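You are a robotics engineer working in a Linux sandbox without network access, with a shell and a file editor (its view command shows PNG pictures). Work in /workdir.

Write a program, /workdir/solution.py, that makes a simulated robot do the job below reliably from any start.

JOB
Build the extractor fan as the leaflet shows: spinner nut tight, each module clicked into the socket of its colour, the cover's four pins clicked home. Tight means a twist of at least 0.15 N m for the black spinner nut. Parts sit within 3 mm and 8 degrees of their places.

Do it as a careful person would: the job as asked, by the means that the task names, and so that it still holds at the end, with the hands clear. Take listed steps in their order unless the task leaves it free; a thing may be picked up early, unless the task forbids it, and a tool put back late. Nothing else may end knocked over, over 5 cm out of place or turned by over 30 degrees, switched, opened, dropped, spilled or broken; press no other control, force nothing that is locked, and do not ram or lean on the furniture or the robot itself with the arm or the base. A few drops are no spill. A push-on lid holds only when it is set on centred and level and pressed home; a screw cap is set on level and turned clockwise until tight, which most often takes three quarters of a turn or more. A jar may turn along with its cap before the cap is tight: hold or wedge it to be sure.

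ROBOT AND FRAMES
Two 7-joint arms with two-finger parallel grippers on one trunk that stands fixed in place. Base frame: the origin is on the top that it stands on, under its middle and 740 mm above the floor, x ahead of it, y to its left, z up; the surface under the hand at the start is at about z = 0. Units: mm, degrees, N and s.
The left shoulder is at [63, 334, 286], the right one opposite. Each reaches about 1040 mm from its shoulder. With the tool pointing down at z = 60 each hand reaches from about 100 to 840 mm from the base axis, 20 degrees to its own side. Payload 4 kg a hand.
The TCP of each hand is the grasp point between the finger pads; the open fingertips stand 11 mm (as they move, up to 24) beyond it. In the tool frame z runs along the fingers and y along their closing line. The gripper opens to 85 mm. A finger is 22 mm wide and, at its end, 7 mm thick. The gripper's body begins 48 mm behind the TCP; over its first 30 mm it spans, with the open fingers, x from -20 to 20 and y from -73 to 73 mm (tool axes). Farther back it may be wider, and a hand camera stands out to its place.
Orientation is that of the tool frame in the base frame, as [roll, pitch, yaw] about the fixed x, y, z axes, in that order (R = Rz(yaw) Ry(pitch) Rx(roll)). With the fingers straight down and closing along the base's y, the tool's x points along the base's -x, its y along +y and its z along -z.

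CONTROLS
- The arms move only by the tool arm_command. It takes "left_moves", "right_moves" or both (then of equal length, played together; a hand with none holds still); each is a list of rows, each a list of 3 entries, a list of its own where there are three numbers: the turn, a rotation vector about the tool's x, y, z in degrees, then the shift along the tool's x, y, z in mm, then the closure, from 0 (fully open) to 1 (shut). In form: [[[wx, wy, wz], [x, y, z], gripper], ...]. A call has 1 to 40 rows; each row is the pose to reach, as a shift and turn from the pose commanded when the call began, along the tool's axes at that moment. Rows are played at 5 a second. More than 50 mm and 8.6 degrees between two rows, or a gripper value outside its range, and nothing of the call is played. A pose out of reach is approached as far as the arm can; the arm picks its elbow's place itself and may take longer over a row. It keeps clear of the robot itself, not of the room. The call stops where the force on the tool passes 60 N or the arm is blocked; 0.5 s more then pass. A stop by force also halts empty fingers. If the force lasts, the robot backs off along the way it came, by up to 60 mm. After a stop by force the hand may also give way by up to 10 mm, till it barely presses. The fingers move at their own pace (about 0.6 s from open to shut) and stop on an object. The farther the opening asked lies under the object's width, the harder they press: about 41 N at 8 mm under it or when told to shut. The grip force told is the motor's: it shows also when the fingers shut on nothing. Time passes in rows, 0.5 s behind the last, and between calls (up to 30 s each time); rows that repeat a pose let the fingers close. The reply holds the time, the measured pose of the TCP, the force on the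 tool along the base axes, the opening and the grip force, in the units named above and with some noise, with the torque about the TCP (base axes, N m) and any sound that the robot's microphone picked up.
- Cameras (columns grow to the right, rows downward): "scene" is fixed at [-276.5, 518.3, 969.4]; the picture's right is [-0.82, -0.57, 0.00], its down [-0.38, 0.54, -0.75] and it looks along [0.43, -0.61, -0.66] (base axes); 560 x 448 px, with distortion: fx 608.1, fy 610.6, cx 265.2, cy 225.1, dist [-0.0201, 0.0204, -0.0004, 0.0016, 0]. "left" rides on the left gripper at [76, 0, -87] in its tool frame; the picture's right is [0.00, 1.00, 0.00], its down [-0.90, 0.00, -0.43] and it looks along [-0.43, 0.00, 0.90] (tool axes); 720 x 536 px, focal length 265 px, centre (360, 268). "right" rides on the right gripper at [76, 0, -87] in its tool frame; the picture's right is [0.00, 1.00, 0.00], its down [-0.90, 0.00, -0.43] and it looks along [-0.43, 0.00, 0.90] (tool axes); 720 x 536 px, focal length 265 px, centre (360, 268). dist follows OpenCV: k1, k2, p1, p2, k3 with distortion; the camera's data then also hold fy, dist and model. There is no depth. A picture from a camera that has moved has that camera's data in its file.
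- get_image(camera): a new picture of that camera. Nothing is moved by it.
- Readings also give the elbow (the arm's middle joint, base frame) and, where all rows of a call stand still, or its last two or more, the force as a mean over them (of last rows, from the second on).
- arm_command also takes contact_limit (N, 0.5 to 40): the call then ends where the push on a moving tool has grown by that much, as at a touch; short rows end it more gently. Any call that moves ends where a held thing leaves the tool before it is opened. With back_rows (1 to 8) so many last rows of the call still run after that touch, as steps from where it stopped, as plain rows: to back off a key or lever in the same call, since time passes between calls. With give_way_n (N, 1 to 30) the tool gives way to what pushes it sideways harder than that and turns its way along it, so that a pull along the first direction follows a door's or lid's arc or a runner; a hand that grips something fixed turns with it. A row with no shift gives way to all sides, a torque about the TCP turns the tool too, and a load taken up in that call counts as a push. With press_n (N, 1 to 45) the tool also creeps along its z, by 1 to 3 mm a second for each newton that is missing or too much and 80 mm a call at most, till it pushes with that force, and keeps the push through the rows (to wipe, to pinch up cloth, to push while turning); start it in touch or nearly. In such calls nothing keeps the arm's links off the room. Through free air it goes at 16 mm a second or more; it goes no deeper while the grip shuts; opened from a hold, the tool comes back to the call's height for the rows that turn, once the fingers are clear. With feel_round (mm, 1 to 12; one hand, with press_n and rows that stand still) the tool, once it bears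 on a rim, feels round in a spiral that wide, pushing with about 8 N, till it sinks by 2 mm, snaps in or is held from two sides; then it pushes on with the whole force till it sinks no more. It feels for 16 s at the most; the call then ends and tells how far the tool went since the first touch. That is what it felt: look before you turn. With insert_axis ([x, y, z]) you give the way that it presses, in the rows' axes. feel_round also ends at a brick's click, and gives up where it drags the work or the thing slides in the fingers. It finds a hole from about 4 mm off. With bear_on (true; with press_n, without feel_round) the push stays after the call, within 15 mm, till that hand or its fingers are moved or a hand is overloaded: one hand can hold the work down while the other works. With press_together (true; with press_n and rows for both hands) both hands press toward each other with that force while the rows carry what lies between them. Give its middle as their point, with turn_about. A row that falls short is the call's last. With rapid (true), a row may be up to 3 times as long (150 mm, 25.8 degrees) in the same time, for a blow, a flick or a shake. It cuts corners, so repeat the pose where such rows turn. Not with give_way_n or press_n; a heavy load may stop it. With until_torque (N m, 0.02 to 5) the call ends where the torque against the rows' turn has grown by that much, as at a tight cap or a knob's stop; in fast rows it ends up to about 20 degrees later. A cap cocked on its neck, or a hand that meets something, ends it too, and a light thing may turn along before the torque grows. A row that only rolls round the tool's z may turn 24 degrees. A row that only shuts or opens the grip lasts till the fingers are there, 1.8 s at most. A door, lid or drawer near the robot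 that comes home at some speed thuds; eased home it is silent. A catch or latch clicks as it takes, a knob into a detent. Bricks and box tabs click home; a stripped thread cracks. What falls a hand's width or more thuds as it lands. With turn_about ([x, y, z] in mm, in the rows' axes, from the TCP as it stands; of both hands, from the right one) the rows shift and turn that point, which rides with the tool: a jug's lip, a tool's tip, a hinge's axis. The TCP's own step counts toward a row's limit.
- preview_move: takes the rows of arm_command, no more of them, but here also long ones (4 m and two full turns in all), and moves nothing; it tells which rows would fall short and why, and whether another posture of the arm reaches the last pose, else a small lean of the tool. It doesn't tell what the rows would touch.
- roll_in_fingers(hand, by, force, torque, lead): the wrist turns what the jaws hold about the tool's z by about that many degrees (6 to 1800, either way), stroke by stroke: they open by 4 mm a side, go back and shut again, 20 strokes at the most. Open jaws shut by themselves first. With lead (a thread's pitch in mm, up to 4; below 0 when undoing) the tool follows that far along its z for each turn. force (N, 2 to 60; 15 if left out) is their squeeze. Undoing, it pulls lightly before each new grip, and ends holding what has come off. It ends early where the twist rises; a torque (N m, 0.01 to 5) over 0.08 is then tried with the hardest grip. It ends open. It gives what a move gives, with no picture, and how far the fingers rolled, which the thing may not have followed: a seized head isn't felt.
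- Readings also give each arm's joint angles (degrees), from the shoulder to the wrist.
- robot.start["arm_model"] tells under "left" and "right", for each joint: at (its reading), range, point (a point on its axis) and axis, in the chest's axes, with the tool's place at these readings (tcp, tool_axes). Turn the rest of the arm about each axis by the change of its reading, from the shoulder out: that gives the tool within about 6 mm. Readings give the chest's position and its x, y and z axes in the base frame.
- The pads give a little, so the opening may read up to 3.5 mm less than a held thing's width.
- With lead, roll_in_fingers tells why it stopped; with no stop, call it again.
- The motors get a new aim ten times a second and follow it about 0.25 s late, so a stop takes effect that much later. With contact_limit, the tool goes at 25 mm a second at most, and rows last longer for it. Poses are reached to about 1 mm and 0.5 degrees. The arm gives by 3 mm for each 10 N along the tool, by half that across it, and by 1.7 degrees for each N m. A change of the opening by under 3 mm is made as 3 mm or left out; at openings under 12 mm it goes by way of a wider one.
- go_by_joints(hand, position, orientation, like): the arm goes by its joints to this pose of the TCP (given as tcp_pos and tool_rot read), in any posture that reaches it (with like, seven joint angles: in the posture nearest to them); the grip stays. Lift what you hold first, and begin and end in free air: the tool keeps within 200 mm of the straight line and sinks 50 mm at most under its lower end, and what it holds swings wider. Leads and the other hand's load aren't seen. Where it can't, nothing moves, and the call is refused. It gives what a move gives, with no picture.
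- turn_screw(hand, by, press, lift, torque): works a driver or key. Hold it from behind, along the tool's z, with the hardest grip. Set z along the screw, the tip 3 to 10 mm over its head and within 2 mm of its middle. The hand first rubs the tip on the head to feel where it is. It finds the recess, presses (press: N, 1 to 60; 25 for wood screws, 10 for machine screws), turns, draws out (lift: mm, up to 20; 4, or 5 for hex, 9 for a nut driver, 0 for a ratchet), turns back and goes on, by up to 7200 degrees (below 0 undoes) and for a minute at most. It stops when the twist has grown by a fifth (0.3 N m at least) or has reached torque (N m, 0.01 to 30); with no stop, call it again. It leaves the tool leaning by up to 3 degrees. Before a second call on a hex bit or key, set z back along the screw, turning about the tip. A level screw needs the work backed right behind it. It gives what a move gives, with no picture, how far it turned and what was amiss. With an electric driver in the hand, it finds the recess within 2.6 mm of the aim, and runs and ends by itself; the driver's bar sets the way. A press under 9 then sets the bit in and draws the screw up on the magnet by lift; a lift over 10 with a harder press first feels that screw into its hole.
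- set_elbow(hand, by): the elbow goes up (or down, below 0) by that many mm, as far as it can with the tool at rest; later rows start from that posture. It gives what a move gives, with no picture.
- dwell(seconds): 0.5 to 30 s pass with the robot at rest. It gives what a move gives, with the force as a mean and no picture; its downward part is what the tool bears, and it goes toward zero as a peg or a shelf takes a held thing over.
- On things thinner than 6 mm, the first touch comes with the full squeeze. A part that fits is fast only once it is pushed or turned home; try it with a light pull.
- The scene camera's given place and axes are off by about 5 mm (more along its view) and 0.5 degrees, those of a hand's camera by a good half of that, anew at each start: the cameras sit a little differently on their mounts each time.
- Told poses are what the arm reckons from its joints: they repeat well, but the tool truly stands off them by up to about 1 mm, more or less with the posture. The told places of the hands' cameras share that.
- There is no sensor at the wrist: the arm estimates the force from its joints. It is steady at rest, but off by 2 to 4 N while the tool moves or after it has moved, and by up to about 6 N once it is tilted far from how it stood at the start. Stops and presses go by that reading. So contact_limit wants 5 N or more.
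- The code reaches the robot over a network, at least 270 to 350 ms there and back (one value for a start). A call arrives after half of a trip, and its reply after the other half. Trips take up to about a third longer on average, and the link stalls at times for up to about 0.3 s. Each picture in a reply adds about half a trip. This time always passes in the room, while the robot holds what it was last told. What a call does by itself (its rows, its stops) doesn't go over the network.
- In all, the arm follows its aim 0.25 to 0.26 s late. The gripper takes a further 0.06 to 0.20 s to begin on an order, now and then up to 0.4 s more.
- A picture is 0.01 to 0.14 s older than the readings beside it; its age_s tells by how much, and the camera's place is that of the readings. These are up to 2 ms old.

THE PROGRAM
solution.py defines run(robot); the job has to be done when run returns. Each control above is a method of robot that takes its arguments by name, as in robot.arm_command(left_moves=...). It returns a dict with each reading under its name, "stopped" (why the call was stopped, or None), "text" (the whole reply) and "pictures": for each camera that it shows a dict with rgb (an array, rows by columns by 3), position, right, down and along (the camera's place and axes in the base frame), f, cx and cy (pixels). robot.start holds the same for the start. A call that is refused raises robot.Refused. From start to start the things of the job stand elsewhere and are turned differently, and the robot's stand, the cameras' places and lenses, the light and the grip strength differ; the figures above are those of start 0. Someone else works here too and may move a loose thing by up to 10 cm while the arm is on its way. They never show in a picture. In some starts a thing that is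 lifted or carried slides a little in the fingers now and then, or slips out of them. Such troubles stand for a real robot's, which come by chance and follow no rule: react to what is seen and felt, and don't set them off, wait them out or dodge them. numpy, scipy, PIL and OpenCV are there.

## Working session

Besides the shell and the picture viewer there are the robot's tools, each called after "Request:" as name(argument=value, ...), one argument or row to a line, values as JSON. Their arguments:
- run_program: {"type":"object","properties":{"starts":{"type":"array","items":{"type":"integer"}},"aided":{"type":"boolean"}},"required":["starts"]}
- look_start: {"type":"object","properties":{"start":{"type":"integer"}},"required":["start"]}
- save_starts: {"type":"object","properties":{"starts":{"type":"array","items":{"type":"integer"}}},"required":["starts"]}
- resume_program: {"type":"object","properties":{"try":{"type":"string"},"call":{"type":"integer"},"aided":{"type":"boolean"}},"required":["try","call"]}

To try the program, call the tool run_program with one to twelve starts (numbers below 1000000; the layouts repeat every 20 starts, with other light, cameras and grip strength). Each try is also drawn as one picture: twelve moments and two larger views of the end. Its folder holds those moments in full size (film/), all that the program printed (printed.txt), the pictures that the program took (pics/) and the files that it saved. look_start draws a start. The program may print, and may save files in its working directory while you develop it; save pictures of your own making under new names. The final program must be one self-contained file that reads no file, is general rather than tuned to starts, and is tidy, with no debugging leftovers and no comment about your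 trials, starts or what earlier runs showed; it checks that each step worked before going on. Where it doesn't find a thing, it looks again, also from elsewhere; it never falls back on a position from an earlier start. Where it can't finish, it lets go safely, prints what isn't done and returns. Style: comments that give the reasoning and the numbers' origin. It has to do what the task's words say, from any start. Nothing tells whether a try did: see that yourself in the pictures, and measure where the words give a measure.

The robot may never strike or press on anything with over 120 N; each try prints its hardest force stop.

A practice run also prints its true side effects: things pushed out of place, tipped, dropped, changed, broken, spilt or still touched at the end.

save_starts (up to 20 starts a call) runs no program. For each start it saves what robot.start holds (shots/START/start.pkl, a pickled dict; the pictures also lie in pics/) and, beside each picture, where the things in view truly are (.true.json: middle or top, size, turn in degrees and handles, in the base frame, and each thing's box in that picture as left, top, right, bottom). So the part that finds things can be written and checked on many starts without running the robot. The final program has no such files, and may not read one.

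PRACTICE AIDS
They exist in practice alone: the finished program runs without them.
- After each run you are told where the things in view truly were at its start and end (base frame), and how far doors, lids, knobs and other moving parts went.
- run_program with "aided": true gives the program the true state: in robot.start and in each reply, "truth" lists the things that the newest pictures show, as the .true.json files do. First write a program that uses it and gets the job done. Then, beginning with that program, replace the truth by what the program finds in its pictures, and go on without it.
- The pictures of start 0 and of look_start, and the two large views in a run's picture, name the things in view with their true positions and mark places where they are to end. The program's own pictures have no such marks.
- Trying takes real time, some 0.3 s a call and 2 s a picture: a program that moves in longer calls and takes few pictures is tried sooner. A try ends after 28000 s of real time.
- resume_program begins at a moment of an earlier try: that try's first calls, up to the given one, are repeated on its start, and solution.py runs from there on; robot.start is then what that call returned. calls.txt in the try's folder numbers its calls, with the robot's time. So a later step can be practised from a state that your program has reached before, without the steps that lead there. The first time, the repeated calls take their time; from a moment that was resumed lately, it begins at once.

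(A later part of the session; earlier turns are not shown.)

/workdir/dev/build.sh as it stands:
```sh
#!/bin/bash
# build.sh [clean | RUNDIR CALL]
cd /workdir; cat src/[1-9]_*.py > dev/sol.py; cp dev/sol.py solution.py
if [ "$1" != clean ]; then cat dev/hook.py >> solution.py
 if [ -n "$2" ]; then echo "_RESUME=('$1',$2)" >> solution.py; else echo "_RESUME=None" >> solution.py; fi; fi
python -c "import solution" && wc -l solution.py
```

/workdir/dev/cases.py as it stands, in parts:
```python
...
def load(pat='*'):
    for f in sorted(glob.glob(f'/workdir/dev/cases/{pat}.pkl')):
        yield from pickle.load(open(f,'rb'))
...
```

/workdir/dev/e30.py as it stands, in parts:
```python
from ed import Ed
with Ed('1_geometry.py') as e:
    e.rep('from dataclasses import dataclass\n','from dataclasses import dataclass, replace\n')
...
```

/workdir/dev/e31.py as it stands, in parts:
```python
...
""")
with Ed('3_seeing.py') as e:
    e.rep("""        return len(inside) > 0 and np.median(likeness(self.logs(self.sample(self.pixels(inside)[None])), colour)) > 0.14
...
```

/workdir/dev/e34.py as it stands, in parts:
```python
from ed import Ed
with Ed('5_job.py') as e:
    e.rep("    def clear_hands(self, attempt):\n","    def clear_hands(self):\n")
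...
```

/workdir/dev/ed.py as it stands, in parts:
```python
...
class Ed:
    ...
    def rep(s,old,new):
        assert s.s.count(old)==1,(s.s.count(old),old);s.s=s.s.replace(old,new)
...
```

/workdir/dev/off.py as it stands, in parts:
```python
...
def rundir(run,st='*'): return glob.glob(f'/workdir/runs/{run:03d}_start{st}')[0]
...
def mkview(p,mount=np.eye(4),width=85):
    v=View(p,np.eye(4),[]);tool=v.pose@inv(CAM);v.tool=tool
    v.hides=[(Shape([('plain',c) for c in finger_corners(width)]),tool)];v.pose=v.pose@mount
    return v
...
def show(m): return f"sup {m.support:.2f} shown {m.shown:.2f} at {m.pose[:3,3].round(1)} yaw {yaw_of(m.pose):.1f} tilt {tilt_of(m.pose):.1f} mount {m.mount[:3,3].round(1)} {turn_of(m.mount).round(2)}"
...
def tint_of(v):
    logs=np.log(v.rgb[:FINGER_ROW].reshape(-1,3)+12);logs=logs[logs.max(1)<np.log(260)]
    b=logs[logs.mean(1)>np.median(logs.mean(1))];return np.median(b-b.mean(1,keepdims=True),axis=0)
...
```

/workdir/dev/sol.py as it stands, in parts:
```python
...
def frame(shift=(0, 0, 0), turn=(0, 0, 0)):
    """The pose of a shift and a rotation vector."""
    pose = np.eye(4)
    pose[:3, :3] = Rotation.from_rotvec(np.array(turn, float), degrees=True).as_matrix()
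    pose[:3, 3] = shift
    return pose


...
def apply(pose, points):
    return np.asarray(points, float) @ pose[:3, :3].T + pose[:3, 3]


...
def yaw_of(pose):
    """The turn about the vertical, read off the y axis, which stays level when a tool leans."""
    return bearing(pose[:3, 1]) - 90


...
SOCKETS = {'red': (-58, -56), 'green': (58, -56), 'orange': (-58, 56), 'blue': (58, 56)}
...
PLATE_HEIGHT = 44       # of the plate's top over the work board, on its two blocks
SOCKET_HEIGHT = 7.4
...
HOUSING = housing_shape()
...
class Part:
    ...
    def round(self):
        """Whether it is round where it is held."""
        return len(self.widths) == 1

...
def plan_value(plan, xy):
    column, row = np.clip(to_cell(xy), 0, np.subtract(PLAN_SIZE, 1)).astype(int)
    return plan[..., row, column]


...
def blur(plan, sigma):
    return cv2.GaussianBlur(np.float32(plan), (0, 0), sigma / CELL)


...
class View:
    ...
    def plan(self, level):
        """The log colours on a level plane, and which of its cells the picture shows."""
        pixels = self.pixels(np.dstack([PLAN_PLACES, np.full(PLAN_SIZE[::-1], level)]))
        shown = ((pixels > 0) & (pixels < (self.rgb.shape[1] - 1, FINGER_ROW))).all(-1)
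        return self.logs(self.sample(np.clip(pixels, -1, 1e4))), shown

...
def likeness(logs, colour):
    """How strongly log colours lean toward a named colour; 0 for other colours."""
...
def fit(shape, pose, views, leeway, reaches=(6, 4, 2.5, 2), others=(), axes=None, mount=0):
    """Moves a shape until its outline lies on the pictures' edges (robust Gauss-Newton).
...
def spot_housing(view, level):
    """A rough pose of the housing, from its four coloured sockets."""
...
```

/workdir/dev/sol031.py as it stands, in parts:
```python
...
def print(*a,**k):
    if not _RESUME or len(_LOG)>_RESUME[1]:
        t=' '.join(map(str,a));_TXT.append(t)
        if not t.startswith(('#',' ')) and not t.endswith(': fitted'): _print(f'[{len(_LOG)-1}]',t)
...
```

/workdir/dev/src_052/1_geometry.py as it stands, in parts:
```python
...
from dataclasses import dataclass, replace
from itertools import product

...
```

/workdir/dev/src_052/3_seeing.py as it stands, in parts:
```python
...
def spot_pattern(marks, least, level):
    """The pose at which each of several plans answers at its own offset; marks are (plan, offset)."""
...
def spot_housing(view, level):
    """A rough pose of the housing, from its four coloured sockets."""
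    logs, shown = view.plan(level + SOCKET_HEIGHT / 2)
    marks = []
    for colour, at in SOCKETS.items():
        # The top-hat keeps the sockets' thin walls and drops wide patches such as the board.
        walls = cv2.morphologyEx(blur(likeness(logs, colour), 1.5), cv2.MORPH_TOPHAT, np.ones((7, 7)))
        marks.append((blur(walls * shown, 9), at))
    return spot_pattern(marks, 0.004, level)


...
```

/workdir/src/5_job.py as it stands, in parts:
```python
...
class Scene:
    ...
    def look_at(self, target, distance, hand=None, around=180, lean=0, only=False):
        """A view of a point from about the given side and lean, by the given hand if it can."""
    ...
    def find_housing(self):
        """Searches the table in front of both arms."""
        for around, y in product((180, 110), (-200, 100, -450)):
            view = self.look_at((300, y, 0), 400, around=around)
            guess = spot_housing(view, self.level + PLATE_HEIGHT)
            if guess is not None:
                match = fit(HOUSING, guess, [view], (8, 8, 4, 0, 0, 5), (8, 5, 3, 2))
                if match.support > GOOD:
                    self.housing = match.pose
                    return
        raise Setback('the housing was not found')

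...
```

View /workdir/runs/052_start331/pics/009_right.png

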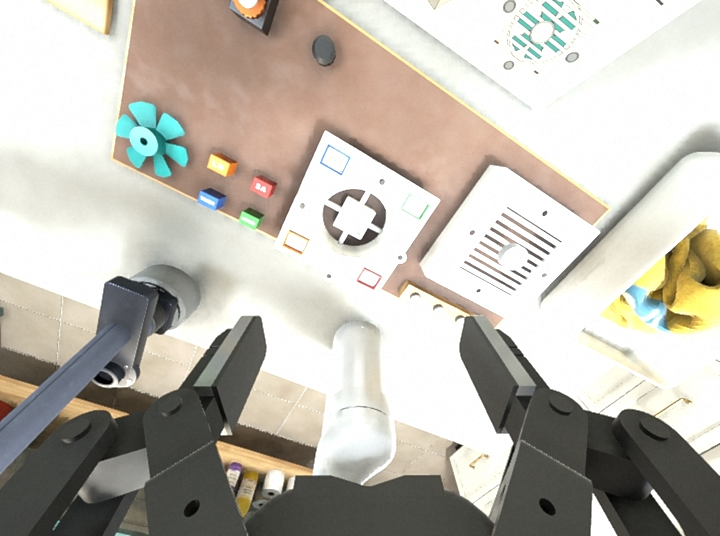

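```bash
cd /workdir; cat runs/052_start331/pics/009_right.json; ls runs/052_start331/pics | head -24 | tr '\n' ' '; sed -n 1,30p dev/t55.py; du -sh runs; nproc
```

```text
{"position": [356.1, -171.0, 395.2], "right": [0.4752, -0.8799, 0.0009], "down": [-0.7949, -0.4289, 0.4291], "along": [-0.3772, -0.2046, -0.9032], "f": 264.6, "cx": 360.0, "cy": 268.0, "age_s": 0.045}000_left.json 000_left.png 000_right.json 000_right.png 000_scene.json 000_scene.png 009_right.json 009_right.png 013_left.json 013_left.png 018_right.json 018_right.png 024_right.json 024_right.png 029_left.json 029_left.png 031_right.json 031_right.png 039_right.json 039_right.png 043_left.json 043_left.png 045_right.json 045_right.png """the impeller's turn against the housing, in every picture of a try that shows both"""
from off import *
run=int(sys.argv[1])
for st in map(int,sys.argv[2:]):
    d=rundir(run,st);calls=[l.split() for l in open(d+'/calls.txt')];looks=[int(c[0]) for c in calls if c[-1]=='get_image'];rolls=[int(c[0]) for c in calls if c[-1].startswith('roll')]
    fs=[f for f in sorted(glob.glob(d+'/pics/*.png'),key=lambda f:int(os.path.basename(f).split('_')[0])) if not os.path.basename(f).startswith('000')]
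    H=frame((265,-210,53));out=[]
    for n,f in zip(looks,fs):
        if n<rolls[0]-20 or n>rolls[-1]+int(os.environ.get('AFTER',110)): continue
        p=json.load(open(f[:-4]+'.json'));p['rgb']=cv2.imread(f)[...,::-1].copy();v=mkview(p,width=30)
        if norm(v.pose[:2,3]-H[:2,3])>150: continue
        m=fit(HOUSING,H,[v],(6,6,4,1,1,4),(10,6,4,2))
        if m.support<0.6: continue
        i=max((fit(IMPELLER,spun(m.pose@frame((0,0,-7)),y),[v],(2,2,2,0,0,10),(6,4,2.5,2),[(HOUSING,m.pose),(NUT,m.pose@frame((0,0,17)))]) for y in(-20,-7,7,20)),key=lambda i:i.support)
        if i.support>0.5: out.append(f"{n}:{wrap(yaw_of(i.pose)-yaw_of(m.pose),60):.1f}(h{yaw_of(m.pose):.0f})")
    print(st,'rolls',rolls[0],rolls[2],rolls[3],rolls[-1],' '.join(out),flush=True)
11G	runs
2
```

```bash
cd /workdir; for s in 324 325 331 338; do stat -c '%y %n' runs/052_start$s/printed.txt runs/052_start$s/pics/000_scene.png runs/052_start$s/film.png| cut -c12-19,36-; done; cat dev/off.py; cd dev; cat > t60.py <<'E'
from off import *
d=rundir(52,331)
fs=[f for f in sorted(glob.glob(d+'/pics/*.png'),key=lambda f:int(os.path.basename(f).split('_')[0])) if not os.path.basename(f).startswith('000')][:8]
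tint={}
for f in fs:
    p=json.load(open(f[:-4]+'.json'));p['rgb']=cv2.imread(f)[...,::-1].copy();v=mkview(p,width=85)
    g=spot_housing(v,53)
    logs,shown=v.plan(53+SOCKET_HEIGHT/2);H=frame((265,-210,53));ans=[]
    for colour,at in SOCKETS.items():
        walls=cv2.morphologyEx(blur(likeness(logs,colour),1.5),cv2.MORPH_TOPHAT,np.ones((7,7)))
        ans.append(round(float(plan_value(blur(walls*shown,9),apply(H,(*at,0)))),4))
    m=fit(HOUSING,H,[v],(8,8,4,0,0,5),(8,5,3,2))
    print(os.path.basename(f),v.tint.round(2),None if g is None else (g[:2,3],round(yaw_of(g))),ans,round(m.support,2),m.pose[:3,3].round(1),'clipped',(p['rgb'][:292].min(2)>=250).mean().round(2))
E
python t60.py
```

```text
07:49:55 runs/052_start324/printed.txt
00:00:00 runs/052_start324/pics/000_scene.png
00:00:00 runs/052_start324/film.png
07:50:37 runs/052_start325/printed.txt
00:00:00 runs/052_start325/pics/000_scene.png
00:00:00 runs/052_start325/film.png
07:31:55 runs/052_start331/printed.txt
00:00:00 runs/052_start331/pics/000_scene.png
00:00:00 runs/052_start331/film.png
08:01:46 runs/052_start338/printed.txt
00:00:00 runs/052_start338/pics/000_scene.png
00:00:00 runs/052_start338/film.png
"""offline helpers"""
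import sys,glob,json,pickle,os
sys.path.insert(0,'/workdir/dev')
import numpy as np,cv2
import sol
from sol import *
from common import save,grid,crop
def rundir(run,st='*'): return glob.glob(f'/workdir/runs/{run:03d}_start{st}')[0]
def pics(run,st='*'):
    out=[]
    for f in sorted(glob.glob(rundir(run,st)+'/pics/*.png'),key=lambda f:int(os.path.basename(f).split('_')[0])):
        if os.path.basename(f).startswith('000'): continue
        p=json.load(open(f[:-4]+'.json'));p['rgb']=cv2.imread(f)[...,::-1].copy();p['side']=f[:-4].split('_')[-1];out.append(p)
    return out
CAM=frame(CAMERA);a=np.arcsin(0.43);CAM[:3,:3]=np.transpose([[0,1,0],[-np.cos(a),0,-np.sin(a)],[-np.sin(a),0,np.cos(a)]])
def mkview(p,mount=np.eye(4),width=85):
    v=View(p,np.eye(4),[]);tool=v.pose@inv(CAM);v.tool=tool
    v.hides=[(Shape([('plain',c) for c in finger_corners(width)]),tool)];v.pose=v.pose@mount
    return v
def draw(v,things,k=4,box=None,others=(),reach=2):
    pts=np.vstack([v.pixels(apply(w,s.corners)) for s,w in things])
    if box is None:
        box=[*np.maximum(pts.min(0)-15,0).astype(int),*np.minimum(pts.max(0)+15,(720,536)).astype(int)]
    im=crop(np.uint8(v.rgb),box,k).copy()
    for s,w in things:
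        P,o,st,sh=v.visible_outline(s,w,others)
        if len(P)==0: continue
        off,ok,_=v.edges(P,o,st,reach)
        for q,f,c in zip((v.pixels(P)-box[:2]+0.5)*k-0.5,off,ok):
            cv2.circle(im,tuple(np.round(q).astype(int).tolist()),1,(0,255,0) if c and abs(f)<1 else (255,0,255) if c else (255,255,0),-1)
    return im
def show(m): return f"sup {m.support:.2f} shown {m.shown:.2f} at {m.pose[:3,3].round(1)} yaw {yaw_of(m.pose):.1f} tilt {tilt_of(m.pose):.1f} mount {m.mount[:3,3].round(1)} {turn_of(m.mount).round(2)}"
def cost_of(shape,groups,leeway=(2,2,0,0,0,2)):
    tot=[]
    for pose,views,oth in groups:
        m=fit(shape,pose,views,leeway,(3,2),oth)
        for v in views:
            p,o,s,_=v.visible_outline(shape,m.pose,oth)
            if len(p)<10: continue
            off,ok,_=v.edges(p,o,s,2.5)
            tot.append(np.where(ok,np.log1p((off/0.6)**2),2).mean())
    return np.mean(tot)
def descend(make,x,groups,steps=(1,0.5,0.25),leeway=(2,2,0,0,0,2),free=None):
    x=dict(x);best=cost_of(make(**x),groups,leeway);print('start',round(best,3))
    for st in steps:
        for _ in range(3):
            ch=False
            for k in free or x:
                for d in (st,-st):
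                    while True:
                        y={**x,k:x[k]+d};c=cost_of(make(**y),groups,leeway)
                        if c<best-1e-3: best,x,ch=c,y,True
                        else: break
            if not ch: break
        print(st,round(best,3),x)
    return x
def log(run,start=None):
    d=glob.glob(f'/workdir/runs/{run:03d}_start{start if start is not None else "*"}')[0]
    L=pickle.load(open(d+'/x_log.pkl','rb'))
    fs=[f for f in sorted(glob.glob(d+'/pics/*.png'),key=lambda f:int(os.path.basename(f).split('_')[0])) if not os.path.basename(f).startswith('000')]
    k=0
    for m,kw,rep in L[1:]:
        for c,p in rep['pictures'].items():
            if 'file' in p: continue
            assert fs[k].endswith(c+'.png'),(fs[k],c)
            p['file']=fs[k];k+=1
    return L
def pic(L,n):
    (c,p),=L[n][2]['pictures'].items()
    return {**p,'rgb':cv2.imread(p['file'])[...,::-1].copy(),'side':c}
def view_at(L,n,mount=np.eye(4),tint=None):
    p=pic(L,n);c=p['side']
    rep=next(r for _,_,r in L[n::-1] if c+'_tcp_pos' in r)
    v=mkview(p,mount,rep[c+'_grip_width'])
    if tint is not None: v.tint=tint
    return v
class Done(BaseException): pass
class Replay:
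    replay=True
    class Refused(Exception): pass
    def __init__(s,L,stop=None): s.L=L;s.n=0;s.start=L[0][2];s.stop=stop or len(L)-1
    def __getattr__(s,k):
        def f(**kw):
            s.n+=1
            if s.n>s.stop: raise Done()
            m,kw0,rep=s.L[s.n]
            if m!=k: print('DIVERGED at',s.n,m,k);raise Done()
            if rep['pictures']: p=pic(s.L,s.n);rep={**rep,'pictures':{p['side']:p}}
            return rep
        return f
def job_at(L,stop=None):
    j=Job(Replay(L,stop))
    try: j.build()
    except Done: pass
    except Setback as e: print('setback',e)
    return j

def tint_of(v):
    logs=np.log(v.rgb[:FINGER_ROW].reshape(-1,3)+12);logs=logs[logs.max(1)<np.log(260)]
    b=logs[logs.mean(1)>np.median(logs.mean(1))];return np.median(b-b.mean(1,keepdims=True),axis=0)
TRUE={'motor':(415,-10,9),'impeller':(227,60,9),'nut':(415,-90,9),'blue module':(195,-28,9),'green module':(195,-84,9),'orange module':(245,-28,9),'red module':(245,-84,9),'cover':(331,-420,9),'pin 1':(201,-355,11),'pin 2':(201,-400,11),'pin 3':(201,-445,11),'pin 4':(201,-490,11)}
def shots():
    for s in sorted(map(int,os.listdir('/workdir/shots'))):
        st=pickle.load(open(f'/workdir/shots/{s}/start.pkl','rb'))
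        for c in ('left','right'):
            v=mkview(st['pictures'][c]);v.tint=tint_of(v);v.name=f'{s}{c[0]}';yield v
def inview(v,p,m=10):
    u=v.pixels(np.array(p,float));return m<u[0]<720-m and m<u[1]<FINGER_ROW-m
009_right.png [0. 0. 0.] (array([ 258., -216.]), 0) [0.0476, 0.0116, 0.0399, 0.0137] 0.8 [ 267.2 -210.2   57.9] clipped 0.39
013_left.png [0. 0. 0.] (array([290., -32.]), -216) [0.0763, 0.0, 0.1182, 0.0098] 0.95 [ 266.1 -210.2   51.3] clipped 0.0
018_right.png [0. 0. 0.] None [0.0, 0.0552, 0.0, 0.0587] 0.97 [ 269.8 -211.3   58.5] clipped 0.63
024_right.png [0. 0. 0.] (array([ 260., -202.]), 0) [0.0347, 0.0067, 0.0194, 0.0036] 0.73 [ 266.7 -212.2   57.9] clipped 0.61
029_left.png [0. 0. 0.] (array([294., -14.]), -204) [0.0, 0.0, 0.0, 0.0] 0 [ 265. -210.   53.] clipped 0.0
031_right.png [0. 0. 0.] None [0.0, 0.0, 0.0, 0.0] 0.84 [ 267.4 -212.3   57.4] clipped 0.66
039_right.png [0. 0. 0.] (array([ 256., -218.]), 0) [0.0317, 0.0043, 0.0215, 0.0028] 0.64 [ 267.1 -210.4   57.9] clipped 0.54
043_left.png [0. 0. 0.] (array([306., -54.]), -124) [0.0765, 0.0, 0.1212, 0.0093] 0.96 [ 266.5 -209.9   51.8] clipped 0.0
```

```bash
cd /workdir/dev; cat > t60.py <<'E'
from off import *
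d=rundir(52,331)
fs=[f for f in sorted(glob.glob(d+'/pics/*.png'),key=lambda f:int(os.path.basename(f).split('_')[0])) if not os.path.basename(f).startswith('000')][:8]
tint={};ims=[]
for f in fs:
    p=json.load(open(f[:-4]+'.json'));p['rgb']=cv2.imread(f)[...,::-1].copy();v=mkview(p,width=85)
    v.tint=tint.setdefault(f.split('_')[-1],tint_of(v))
    g=spot_housing(v,53)
    logs,shown=v.plan(53+SOCKET_HEIGHT/2);H=frame((265,-210,53));ans=[]
    for colour,at in SOCKETS.items():
        walls=cv2.morphologyEx(blur(likeness(logs,colour),1.5),cv2.MORPH_TOPHAT,np.ones((7,7)))
        ans.append(round(float(plan_value(blur(walls*shown,9),apply(H,(*at,0)))),4))
    m=fit(HOUSING,H,[v],(8,8,4,0,0,5),(8,5,3,2))
    m2=None if g is None else fit(HOUSING,g,[v],(8,8,4,0,0,5),(8,5,3,2))
    print(os.path.basename(f),v.tint.round(2),None if g is None else (g[:2,3],round(yaw_of(g))),ans,round(m.support,2),m.pose[:3,3].round(1),m2 and show(m2)[:60])
    if len(ims)<4: ims.append(p['rgb'][:330])
cv2.imwrite('/workdir/dev/o.png',np.vstack([np.hstack(ims[:2]),np.hstack(ims[2:])])[...,::-1])
E
python t60.py
```

```text
009_right.png [ 0.02  0.02 -0.04] (array([ 266., -226.]), 0) [0.0317, 0.0023, 0.0339, 0.0266] 0.8 [ 267.2 -210.2   57.9] sup 0.17 shown 1.00 at [ 266.1 -237.6   56.3] yaw -0.5 tilt 
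013_left.png [ 0.05  0.02 -0.07] (array([296., -50.]), -112) [0.0789, 0.0, 0.1, 0.0153] 0.95 [ 266.1 -210.2   51.3] sup 0.08 shown 0.89 at [296.7 -54.7  54.3] yaw -110.6 tilt 0
018_right.png [ 0.02  0.02 -0.04] (array([ 378., -344.]), -176) [0.0, 0.0337, 0.0, 0.0676] 0.97 [ 269.8 -211.3   58.5] sup 0.16 shown 1.00 at [ 377.9 -348.1   49.3] yaw -180.5 til
024_right.png [ 0.02  0.02 -0.04] (array([492., 104.]), 72) [0.0247, 0.0001, 0.0182, 0.015] 0.73 [ 266.7 -212.2   57.9] sup 0.08 shown 1.00 at [486.4 109.1  53.8] yaw 70.6 tilt 0.0
029_left.png [ 0.05  0.02 -0.07] (array([334., 134.]), 64) [0.0, 0.0, 0.0, 0.0] 0 [ 265. -210.   53.] sup 0.06 shown 1.00 at [339.3 135.   53.4] yaw 64.3 tilt 0.0
031_right.png [ 0.02  0.02 -0.04] None [0.0, 0.0, 0.0, 0.0] 0.84 [ 267.4 -212.3   57.4] None
039_right.png [ 0.02  0.02 -0.04] (array([286., -70.]), -120) [0.0194, 0.0012, 0.0193, 0.0138] 0.64 [ 267.1 -210.4   57.9] sup 0.10 shown 1.00 at [284.5 -65.6  53.3] yaw -120.0 tilt 0
043_left.png [ 0.05  0.02 -0.07] (array([268., -96.]), -140) [0.0785, 0.0, 0.1021, 0.0148] 0.96 [ 266.5 -209.9   51.8] sup 0.04 shown 0.90 at [268.8 -94.7  52. ] yaw -142.0 tilt 0
```

View /workdir/dev/o.png

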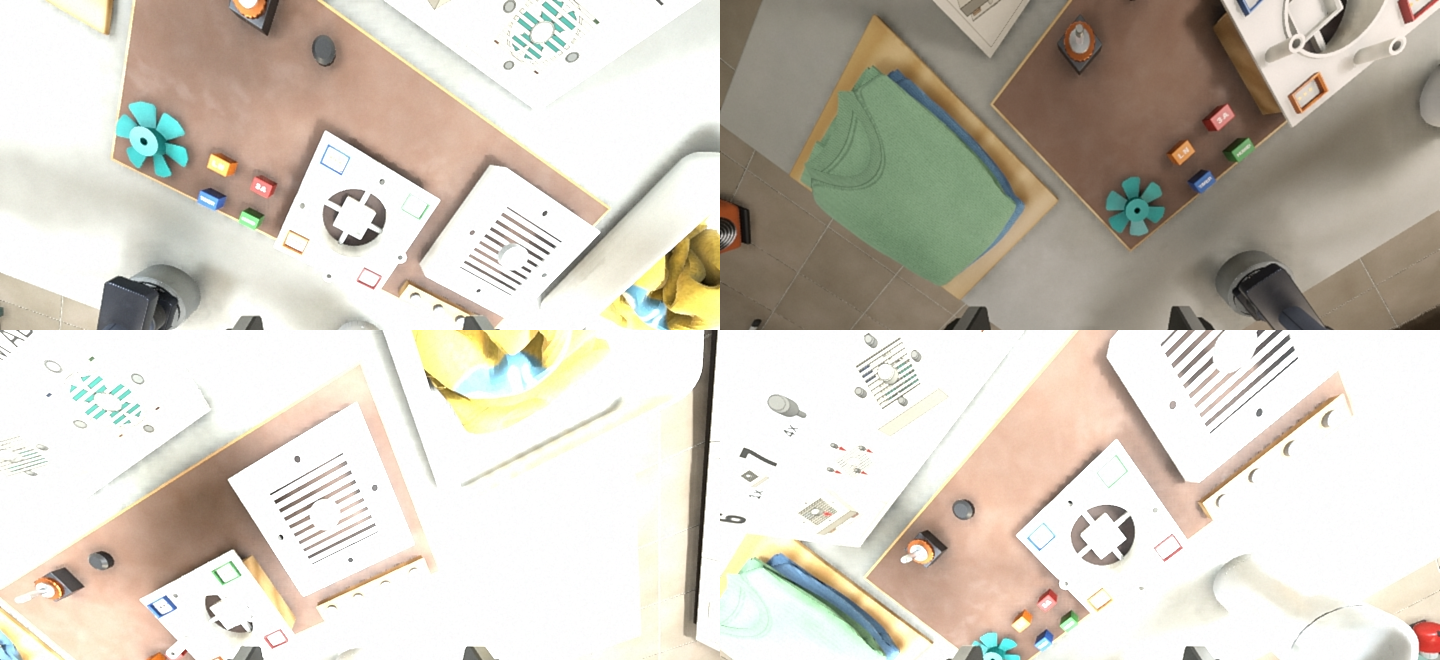

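```bash
cd /workdir/dev; ls ../shots | wc -l; ls ../shots | sort -n | tr '\n' ' '; cat > t61.py <<'E'
import glob,cv2,numpy as np,os,re
seen={}
for d in sorted(glob.glob('/workdir/runs/*_start*'))+sorted(glob.glob('/workdir/shots/*')):
    st=int(re.findall(r'\d+',os.path.basename(d))[-1])
    row=[]
    for c in('left','right'):
        f=glob.glob(d+f'/pics/000_{c}.png')
        if not f: break
        im=cv2.imread(f[0])[:292];row.append((round(float((im.min(2)>=250).mean()),2),int(np.median(im))))
    else:
        if 'shots' in d or os.path.exists(d+'/calls.txt') and open(d+'/calls.txt').readline().startswith('1 '): seen.setdefault(st,row)
print(len(seen))
for k,c in enumerate('lr'):
    o=sorted(seen,key=lambda s:(-seen[s][k][0],-seen[s][k][1]))
    print(c,[(s,*seen[s][k]) for s in o[:14]],'...',[(s,*seen[s][k]) for s in o[-4:]])
E
python t61.py
```

```text
60
0 1 2 3 4 5 6 7 8 9 10 11 12 13 14 15 16 17 18 19 100 101 102 103 104 105 106 107 108 109 110 111 112 113 114 115 116 117 118 119 120 121 122 123 124 125 126 127 128 129 130 131 132 133 134 135 136 137 138 139 175
l [(328, 0.11, 180), (210, 0.08, 170), (116, 0.08, 146), (102, 0.08, 141), (75, 0.07, 169), (48, 0.04, 170), (39, 0.03, 156), (112, 0.03, 146), (132, 0.03, 146), (127, 0.02, 183), (109, 0.02, 150), (7, 0.02, 132), (65, 0.01, 154), (338, 0.01, 153)] ... [(43, 0.0, 108), (121, 0.0, 106), (124, 0.0, 104), (120, 0.0, 103)]
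r [(331, 0.52, 254), (128, 0.18, 186), (43, 0.14, 169), (316, 0.13, 180), (328, 0.12, 189), (108, 0.12, 182), (24, 0.11, 172), (39, 0.11, 172), (8, 0.1, 171), (117, 0.1, 171), (111, 0.1, 158), (86, 0.1, 150), (315, 0.08, 177), (21, 0.08, 173)] ... [(106, 0.0, 116), (54, 0.0, 114), (77, 0.0, 114), (19, 0.0, 113)]
```

```bash
cd /workdir/dev; python - <<'E'
from ed import Ed
with Ed('1_geometry.py') as e:
    e.rep("from itertools import product","from itertools import combinations, product")
with Ed('3_seeing.py') as e:
    e.rep('''    """A rough pose of the housing, from its four coloured sockets."""''','''    """Rough poses of the housing, from its four coloured sockets or, as glare may bleach one, any three."""''')
    e.rep('''    return spot_pattern(marks, 0.004, level)
''','''    poses = (spot_pattern(some, 0.004, level) for some in (marks, *combinations(marks, 3)))
    return (pose for pose in poses if pose is not None)
''')
with Ed('5_job.py') as e:
    e.rep('''        """Searches the table in front of both arms."""
        for around, y in product((180, 110), (-200, 100, -450)):
            view = self.look_at((300, y, 0), 400, around=around)
            guess = spot_housing(view, self.level + PLATE_HEIGHT)
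            if guess is not None:
''','''        """Searches the table in front of both arms, in the end with either camera."""
        for hand, around, y in product((None, *self.hands), (180, 110), (-200, 100, -450)):
            view = self.look_at((300, y, 0), 400, hand, around)
            for guess in spot_housing(view, self.level + PLATE_HEIGHT):
''')
E
cd ..; dev/build.sh; cd dev; cat > t62.py <<'E'
from off import *
import time
for d in sorted(glob.glob('/workdir/runs/052_start*')+glob.glob('/workdir/runs/047_start*')):
    fs=[f for f in sorted(glob.glob(d+'/pics/*.png'),key=lambda f:int(os.path.basename(f).split('_')[0])) if not os.path.basename(f).startswith('000')][:6 if '331' in d else 1]
    tint={}
    for f in fs:
        p=json.load(open(f[:-4]+'.json'));p['rgb']=cv2.imread(f)[...,::-1].copy();v=mkview(p,width=85)
        v.tint=tint.setdefault(f.split('_')[-1],tint_of(v));t=time.time()
        r=[fit(HOUSING,g,[v],(8,8,4,0,0,5),(8,5,3,2)) for g in spot_housing(v,53)]
        print(d[-3:],os.path.basename(f),[(round(float(m.support),2),'ok' if norm(m.pose[:2,3]-(265,-210))<8 else 'X') for m in r],round(time.time()-t,1))
E
python t62.py
```

```text
1643 solution.py
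312 002_left.png [(0.98, 'ok'), (0.98, 'ok'), (0.98, 'ok'), (0.98, 'ok'), (0.98, 'ok')] 0.5
313 008_left.png [(0.98, 'ok'), (0.98, 'ok'), (0.98, 'ok'), (0.98, 'ok'), (0.98, 'ok')] 0.5
314 008_left.png [(1.0, 'ok'), (1.0, 'ok'), (1.0, 'ok'), (1.0, 'ok'), (1.0, 'ok')] 0.6
315 008_left.png [(1.0, 'ok'), (1.0, 'ok'), (1.0, 'ok'), (1.0, 'ok'), (1.0, 'ok')] 0.5
316 010_left.png [(0.98, 'ok'), (0.98, 'ok'), (0.98, 'ok'), (0.99, 'ok'), (0.98, 'ok')] 0.6
317 008_left.png [(0.99, 'ok'), (0.99, 'ok'), (0.99, 'ok'), (0.99, 'ok'), (0.99, 'ok')] 0.5
318 009_right.png [(1.0, 'ok'), (0.99, 'ok'), (1.0, 'ok'), (1.0, 'ok'), (1.0, 'ok')] 0.6
319 008_left.png [(1.0, 'ok'), (1.0, 'ok'), (1.0, 'ok'), (1.0, 'ok'), (1.0, 'ok')] 0.6
320 002_left.png [(1.0, 'ok'), (1.0, 'ok'), (1.0, 'ok'), (0.99, 'ok'), (1.0, 'ok')] 0.6
321 008_left.png [(0.99, 'ok'), (0.99, 'ok'), (0.99, 'ok'), (0.99, 'ok'), (0.99, 'ok')] 0.5
322 022_right.png [(0.97, 'ok'), (0.96, 'ok'), (0.97, 'ok'), (0.97, 'ok'), (0.97, 'ok')] 0.6
323 002_left.png [(0.98, 'ok'), (0.98, 'ok'), (0.98, 'ok'), (0.98, 'ok'), (0.98, 'ok')] 0.5
324 008_left.png [(1.0, 'ok'), (1.0, 'ok'), (1.0, 'ok'), (1.0, 'ok'), (1.0, 'ok')] 0.6
325 009_right.png [(0.99, 'ok'), (0.99, 'ok'), (0.99, 'ok'), (0.99, 'ok'), (0.99, 'ok')] 0.5
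326 002_left.png [(0.94, 'ok'), (0.94, 'ok'), (0.93, 'ok'), (0.94, 'ok'), (0.15, 'X')] 0.6
327 002_left.png [(1.0, 'ok'), (1.0, 'ok'), (1.0, 'ok'), (1.0, 'ok'), (1.0, 'ok')] 0.5
328 008_left.png [(1.0, 'ok'), (1.0, 'ok'), (1.0, 'ok'), (0.99, 'ok'), (1.0, 'ok')] 0.6
329 002_left.png [(1.0, 'ok'), (1.0, 'ok'), (1.0, 'ok'), (1.0, 'ok'), (1.0, 'ok')] 0.5
330 002_left.png [(1.0, 'ok'), (1.0, 'ok'), (1.0, 'ok'), (1.0, 'ok'), (1.0, 'ok')] 0.6
331 009_right.png [(0.17, 'X'), (0.17, 'X'), (0.17, 'X'), (0.79, 'ok'), (0.07, 'X')] 0.5
331 013_left.png [(0.08, 'X'), (0.07, 'X'), (0.08, 'X'), (0.35, 'X'), (0.1, 'X')] 0.6
331 018_right.png [(0.16, 'X'), (0.13, 'X'), (0.13, 'X'), (0.1, 'X'), (0.28, 'X')] 0.6
331 024_right.png [(0.08, 'X'), (0.14, 'X'), (0.08, 'X'), (0.72, 'ok'), (0.09, 'X')] 0.4
331 029_left.png [(0.06, 'X'), (0.05, 'X'), (0.05, 'X'), (0.09, 'X'), (0.06, 'X')] 0.5
331 031_right.png [(0.16, 'X')] 0.2
332 008_left.png [(1.0, 'ok'), (1.0, 'ok'), (1.0, 'ok'), (1.0, 'ok'), (1.0, 'ok')] 0.5
333 008_left.png [(1.0, 'ok'), (1.0, 'ok'), (1.0, 'ok'), (1.0, 'ok'), (1.0, 'ok')] 0.5
334 008_left.png [(1.0, 'ok'), (1.0, 'ok'), (1.0, 'ok'), (0.99, 'ok'), (1.0, 'ok')] 0.4
338 019_left.png [(0.99, 'ok'), (0.99, 'ok'), (0.99, 'ok'), (1.0, 'ok'), (0.99, 'ok')] 0.5
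```

Request:
save_starts(
  starts=[400,401,402,403,404,405,406,407,408,409,410,411,412,413,414,415,416,417,418,419],
)

```text
shots/400: start.pkl, pics/000_scene.true.json, pics/000_right.true.json, pics/000_left.true.json
shots/401: start.pkl, pics/000_scene.true.json, pics/000_right.true.json, pics/000_left.true.json
shots/402: start.pkl, pics/000_scene.true.json, pics/000_right.true.json, pics/000_left.true.json
shots/403: start.pkl, pics/000_scene.true.json, pics/000_right.true.json, pics/000_left.true.json
shots/404: start.pkl, pics/000_scene.true.json, pics/000_right.true.json, pics/000_left.true.json
shots/405: start.pkl, pics/000_scene.true.json, pics/000_right.true.json, pics/000_left.true.json
shots/406: start.pkl, pics/000_scene.true.json, pics/000_right.true.json, pics/000_left.true.json
shots/407: start.pkl, pics/000_scene.true.json, pics/000_right.true.json, pics/000_left.true.json
shots/408: start.pkl, pics/000_scene.true.json, pics/000_right.true.json, pics/000_left.true.json
shots/409: start.pkl, pics/000_scene.true.json, pics/000_right.true.json, pics/000_left.true.json
shots/410: start.pkl, pics/000_scene.true.json, pics/000_right.true.json, pics/000_left.true.json
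shots/411: start.pkl, pics/000_scene.true.json, pics/000_right.true.json, pics/000_left.true.json
shots/412: start.pkl, pics/000_scene.true.json, pics/000_right.true.json, pics/000_left.true.json
shots/413: start.pkl, pics/000_scene.true.json, pics/000_right.true.json, pics/000_left.true.json
shots/414: start.pkl, pics/000_scene.true.json, pics/000_right.true.json, pics/000_left.true.json
shots/415: start.pkl, pics/000_scene.true.json, pics/000_right.true.json, pics/000_left.true.json
shots/416: start.pkl, pics/000_scene.true.json, pics/000_right.true.json, pics/000_left.true.json
shots/417: start.pkl, pics/000_scene.true.json, pics/000_right.true.json, pics/000_left.true.json
shots/418: start.pkl, pics/000_scene.true.json, pics/000_right.true.json, pics/000_left.true.json
shots/419: start.pkl, pics/000_scene.true.json, pics/000_right.true.json, pics/000_left.true.json
```

Request:
save_starts(
  starts=[420,421,422,423,424,425,426,427,428,429,430,431,432,433,434,435,436,437,438,439],
)

```text
shots/420: start.pkl, pics/000_scene.true.json, pics/000_right.true.json, pics/000_left.true.json
shots/421: start.pkl, pics/000_scene.true.json, pics/000_right.true.json, pics/000_left.true.json
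shots/422: start.pkl, pics/000_scene.true.json, pics/000_right.true.json, pics/000_left.true.json
shots/423: start.pkl, pics/000_scene.true.json, pics/000_right.true.json, pics/000_left.true.json
shots/424: start.pkl, pics/000_scene.true.json, pics/000_right.true.json, pics/000_left.true.json
shots/425: start.pkl, pics/000_scene.true.json, pics/000_right.true.json, pics/000_left.true.json
shots/426: start.pkl, pics/000_scene.true.json, pics/000_right.true.json, pics/000_left.true.json
shots/427: start.pkl, pics/000_scene.true.json, pics/000_right.true.json, pics/000_left.true.json
shots/428: start.pkl, pics/000_scene.true.json, pics/000_right.true.json, pics/000_left.true.json
shots/429: start.pkl, pics/000_scene.true.json, pics/000_right.true.json, pics/000_left.true.json
shots/430: start.pkl, pics/000_scene.true.json, pics/000_right.true.json, pics/000_left.true.json
shots/431: start.pkl, pics/000_scene.true.json, pics/000_right.true.json, pics/000_left.true.json
shots/432: start.pkl, pics/000_scene.true.json, pics/000_right.true.json, pics/000_left.true.json
shots/433: start.pkl, pics/000_scene.true.json, pics/000_right.true.json, pics/000_left.true.json
shots/434: start.pkl, pics/000_scene.true.json, pics/000_right.true.json, pics/000_left.true.json
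shots/435: start.pkl, pics/000_scene.true.json, pics/000_right.true.json, pics/000_left.true.json
shots/436: start.pkl, pics/000_scene.true.json, pics/000_right.true.json, pics/000_left.true.json
shots/437: start.pkl, pics/000_scene.true.json, pics/000_right.true.json, pics/000_left.true.json
shots/438: start.pkl, pics/000_scene.true.json, pics/000_right.true.json, pics/000_left.true.json
shots/439: start.pkl, pics/000_scene.true.json, pics/000_right.true.json, pics/000_left.true.json
```

Request:
save_starts(
  starts=[440,441,442,443,444,445,446,447,448,449,450,451,452,453,454,455,456,457,458,459],
)

```text
shots/440: start.pkl, pics/000_scene.true.json, pics/000_right.true.json, pics/000_left.true.json
shots/441: start.pkl, pics/000_scene.true.json, pics/000_right.true.json, pics/000_left.true.json
shots/442: start.pkl, pics/000_scene.true.json, pics/000_right.true.json, pics/000_left.true.json
shots/443: start.pkl, pics/000_scene.true.json, pics/000_right.true.json, pics/000_left.true.json
shots/444: start.pkl, pics/000_scene.true.json, pics/000_right.true.json, pics/000_left.true.json
shots/445: start.pkl, pics/000_scene.true.json, pics/000_right.true.json, pics/000_left.true.json
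shots/446: start.pkl, pics/000_scene.true.json, pics/000_right.true.json, pics/000_left.true.json
shots/447: start.pkl, pics/000_scene.true.json, pics/000_right.true.json, pics/000_left.true.json
shots/448: start.pkl, pics/000_scene.true.json, pics/000_right.true.json, pics/000_left.true.json
shots/449: start.pkl, pics/000_scene.true.json, pics/000_right.true.json, pics/000_left.true.json
shots/450: start.pkl, pics/000_scene.true.json, pics/000_right.true.json, pics/000_left.true.json
shots/451: start.pkl, pics/000_scene.true.json, pics/000_right.true.json, pics/000_left.true.json
shots/452: start.pkl, pics/000_scene.true.json, pics/000_right.true.json, pics/000_left.true.json
shots/453: start.pkl, pics/000_scene.true.json, pics/000_right.true.json, pics/000_left.true.json
shots/454: start.pkl, pics/000_scene.true.json, pics/000_right.true.json, pics/000_left.true.json
shots/455: start.pkl, pics/000_scene.true.json, pics/000_right.true.json, pics/000_left.true.json
shots/456: start.pkl, pics/000_scene.true.json, pics/000_right.true.json, pics/000_left.true.json
shots/457: start.pkl, pics/000_scene.true.json, pics/000_right.true.json, pics/000_left.true.json
shots/458: start.pkl, pics/000_scene.true.json, pics/000_right.true.json, pics/000_left.true.json
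shots/459: start.pkl, pics/000_scene.true.json, pics/000_right.true.json, pics/000_left.true.json
```

Request:
save_starts(
  starts=[460,461,462,463,464,465,466,467,468,469,470,471,472,473,474,475,476,477,478,479],
)

```text
shots/460: start.pkl, pics/000_scene.true.json, pics/000_right.true.json, pics/000_left.true.json
shots/461: start.pkl, pics/000_scene.true.json, pics/000_right.true.json, pics/000_left.true.json
shots/462: start.pkl, pics/000_scene.true.json, pics/000_right.true.json, pics/000_left.true.json
shots/463: start.pkl, pics/000_scene.true.json, pics/000_right.true.json, pics/000_left.true.json
shots/464: start.pkl, pics/000_scene.true.json, pics/000_right.true.json, pics/000_left.true.json
shots/465: start.pkl, pics/000_scene.true.json, pics/000_right.true.json, pics/000_left.true.json
shots/466: start.pkl, pics/000_scene.true.json, pics/000_right.true.json, pics/000_left.true.json
shots/467: start.pkl, pics/000_scene.true.json, pics/000_right.true.json, pics/000_left.true.json
shots/468: start.pkl, pics/000_scene.true.json, pics/000_right.true.json, pics/000_left.true.json
shots/469: start.pkl, pics/000_scene.true.json, pics/000_right.true.json, pics/000_left.true.json
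shots/470: start.pkl, pics/000_scene.true.json, pics/000_right.true.json, pics/000_left.true.json
shots/471: start.pkl, pics/000_scene.true.json, pics/000_right.true.json, pics/000_left.true.json
shots/472: start.pkl, pics/000_scene.true.json, pics/000_right.true.json, pics/000_left.true.json
shots/473: start.pkl, pics/000_scene.true.json, pics/000_right.true.json, pics/000_left.true.json
shots/474: start.pkl, pics/000_scene.true.json, pics/000_right.true.json, pics/000_left.true.json
shots/475: start.pkl, pics/000_scene.true.json, pics/000_right.true.json, pics/000_left.true.json
shots/476: start.pkl, pics/000_scene.true.json, pics/000_right.true.json, pics/000_left.true.json
shots/477: start.pkl, pics/000_scene.true.json, pics/000_right.true.json, pics/000_left.true.json
shots/478: start.pkl, pics/000_scene.true.json, pics/000_right.true.json, pics/000_left.true.json
shots/479: start.pkl, pics/000_scene.true.json, pics/000_right.true.json, pics/000_left.true.json
```

Request:
save_starts(
  starts=[480,481,482,483,484,485,486,487,488,489,490,491,492,493,494,495,496,497,498,499],
)

```text
shots/480: start.pkl, pics/000_scene.true.json, pics/000_right.true.json, pics/000_left.true.json
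shots/481: start.pkl, pics/000_scene.true.json, pics/000_right.true.json, pics/000_left.true.json
shots/482: start.pkl, pics/000_scene.true.json, pics/000_right.true.json, pics/000_left.true.json
shots/483: start.pkl, pics/000_scene.true.json, pics/000_right.true.json, pics/000_left.true.json
shots/484: start.pkl, pics/000_scene.true.json, pics/000_right.true.json, pics/000_left.true.json
shots/485: start.pkl, pics/000_scene.true.json, pics/000_right.true.json, pics/000_left.true.json
shots/486: start.pkl, pics/000_scene.true.json, pics/000_right.true.json, pics/000_left.true.json
shots/487: start.pkl, pics/000_scene.true.json, pics/000_right.true.json, pics/000_left.true.json
shots/488: start.pkl, pics/000_scene.true.json, pics/000_right.true.json, pics/000_left.true.json
shots/489: start.pkl, pics/000_scene.true.json, pics/000_right.true.json, pics/000_left.true.json
shots/490: start.pkl, pics/000_scene.true.json, pics/000_right.true.json, pics/000_left.true.json
shots/491: start.pkl, pics/000_scene.true.json, pics/000_right.true.json, pics/000_left.true.json
shots/492: start.pkl, pics/000_scene.true.json, pics/000_right.true.json, pics/000_left.true.json
shots/493: start.pkl, pics/000_scene.true.json, pics/000_right.true.json, pics/000_left.true.json
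shots/494: start.pkl, pics/000_scene.true.json, pics/000_right.true.json, pics/000_left.true.json
shots/495: start.pkl, pics/000_scene.true.json, pics/000_right.true.json, pics/000_left.true.json
shots/496: start.pkl, pics/000_scene.true.json, pics/000_right.true.json, pics/000_left.true.json
shots/497: start.pkl, pics/000_scene.true.json, pics/000_right.true.json, pics/000_left.true.json
shots/498: start.pkl, pics/000_scene.true.json, pics/000_right.true.json, pics/000_left.true.json
shots/499: start.pkl, pics/000_scene.true.json, pics/000_right.true.json, pics/000_left.true.json
```

```bash
cd /workdir/dev; python t61.py
```

```text
275
l [(437, 0.19, 197), (328, 0.11, 180), (469, 0.1, 181), (210, 0.08, 170), (116, 0.08, 146), (102, 0.08, 141), (75, 0.07, 169), (419, 0.06, 168), (433, 0.06, 152), (48, 0.04, 170), (39, 0.03, 156), (112, 0.03, 146), (132, 0.03, 146), (127, 0.02, 183)] ... [(120, 0.0, 103), (440, 0.0, 102), (431, 0.0, 100), (401, 0.0, 63)]
r [(331, 0.52, 254), (499, 0.22, 170), (128, 0.18, 186), (463, 0.17, 180), (466, 0.16, 188), (457, 0.16, 184), (473, 0.16, 179), (491, 0.14, 181), (445, 0.14, 172), (43, 0.14, 169), (475, 0.13, 191), (316, 0.13, 180), (328, 0.12, 189), (108, 0.12, 182)] ... [(106, 0.0, 116), (54, 0.0, 114), (77, 0.0, 114), (19, 0.0, 113)]
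```

```bash
cd /workdir/dev; cat > t63.py <<'E'
import glob,cv2,numpy as np,os,re
seen={}
for d in sorted(glob.glob('/workdir/shots/*'))+sorted(glob.glob('/workdir/runs/052_start*')):
    st=int(re.findall(r'\d+',os.path.basename(d))[-1])
    for c in('left','right'):
        im=np.float32(cv2.imread(d+f'/pics/000_{c}.png')[...,::-1]);g=im.mean(2)
        lg=np.log(im[:292].reshape(-1,3)+12);lg=lg[lg.max(1)<np.log(260)];b=lg[lg.mean(1)>np.median(lg.mean(1))];t=np.median(b-b.mean(1,keepdims=True),0)
        noise=np.median(abs(g-cv2.blur(g,(3,3)))[:292][g[:292]<245])/np.median(g[:292])*100
        gr=lambda s:np.percentile(np.hypot(*np.gradient(cv2.GaussianBlur(g,(0,0),s))),99.5)
        seen[f'{st}{c[0]}']=(np.median(g[:292]),noise,gr(0.3)/gr(2),np.linalg.norm(t))
for k,(n,sg) in enumerate([('dark',1),('noise',-1),('blur',1),('tint',-1)]):
    o=sorted(seen,key=lambda s:sg*seen[s][k]);print(n,[(s,round(float(seen[s][k]),2)) for s in o[:9]],'median',round(float(seen[o[len(o)//2]][k]),2))
E
python t63.py; tail -5 hook.py
```

```text
dark [('401l', 63.33), ('431l', 102.0), ('440l', 103.33), ('120l', 105.0), ('124l', 107.0), ('121l', 108.33), ('446l', 109.33), ('427l', 110.33), ('454l', 110.67)] median 142.33
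noise [('401l', 2.22), ('12l', 1.46), ('440l', 1.43), ('10r', 1.38), ('446l', 1.36), ('106r', 1.34), ('476l', 1.32), ('4l', 1.32), ('327l', 1.28)] median 0.67
blur [('474r', 1.99), ('468r', 2.1), ('463r', 2.13), ('125l', 2.16), ('411r', 2.16), ('113r', 2.17), ('402l', 2.18), ('492r', 2.18), ('457r', 2.19)] median 2.91
tint [('450r', 0.18), ('441r', 0.16), ('442l', 0.14), ('331r', 0.13), ('126l', 0.13), ('489l', 0.13), ('400l', 0.13), ('463l', 0.12), ('440l', 0.12)] median 0.05
    try: _run(r)
    except Exception: print(_tb.format_exc()[-900:])
    finally:
        _pk.dump([(k,kw,{**rep,'pictures':{c:{a:b for a,b in p.items() if a!='rgb'} for c,p in rep['pictures'].items()}}) for k,kw,rep in _LOG],open('x_log.pkl','wb'))
        print('real',round(_t.time()-t),'cpu',round(_t.process_time()),'fitted',sum(x.endswith(': fitted') for x in _TXT));open('log.txt','w').write('\n'.join(_TXT)+'\n')
```

```bash
cd /workdir; dev/build.sh; echo "ATTEMPTS=3" >> solution.py
```

```text
1643 solution.py
```

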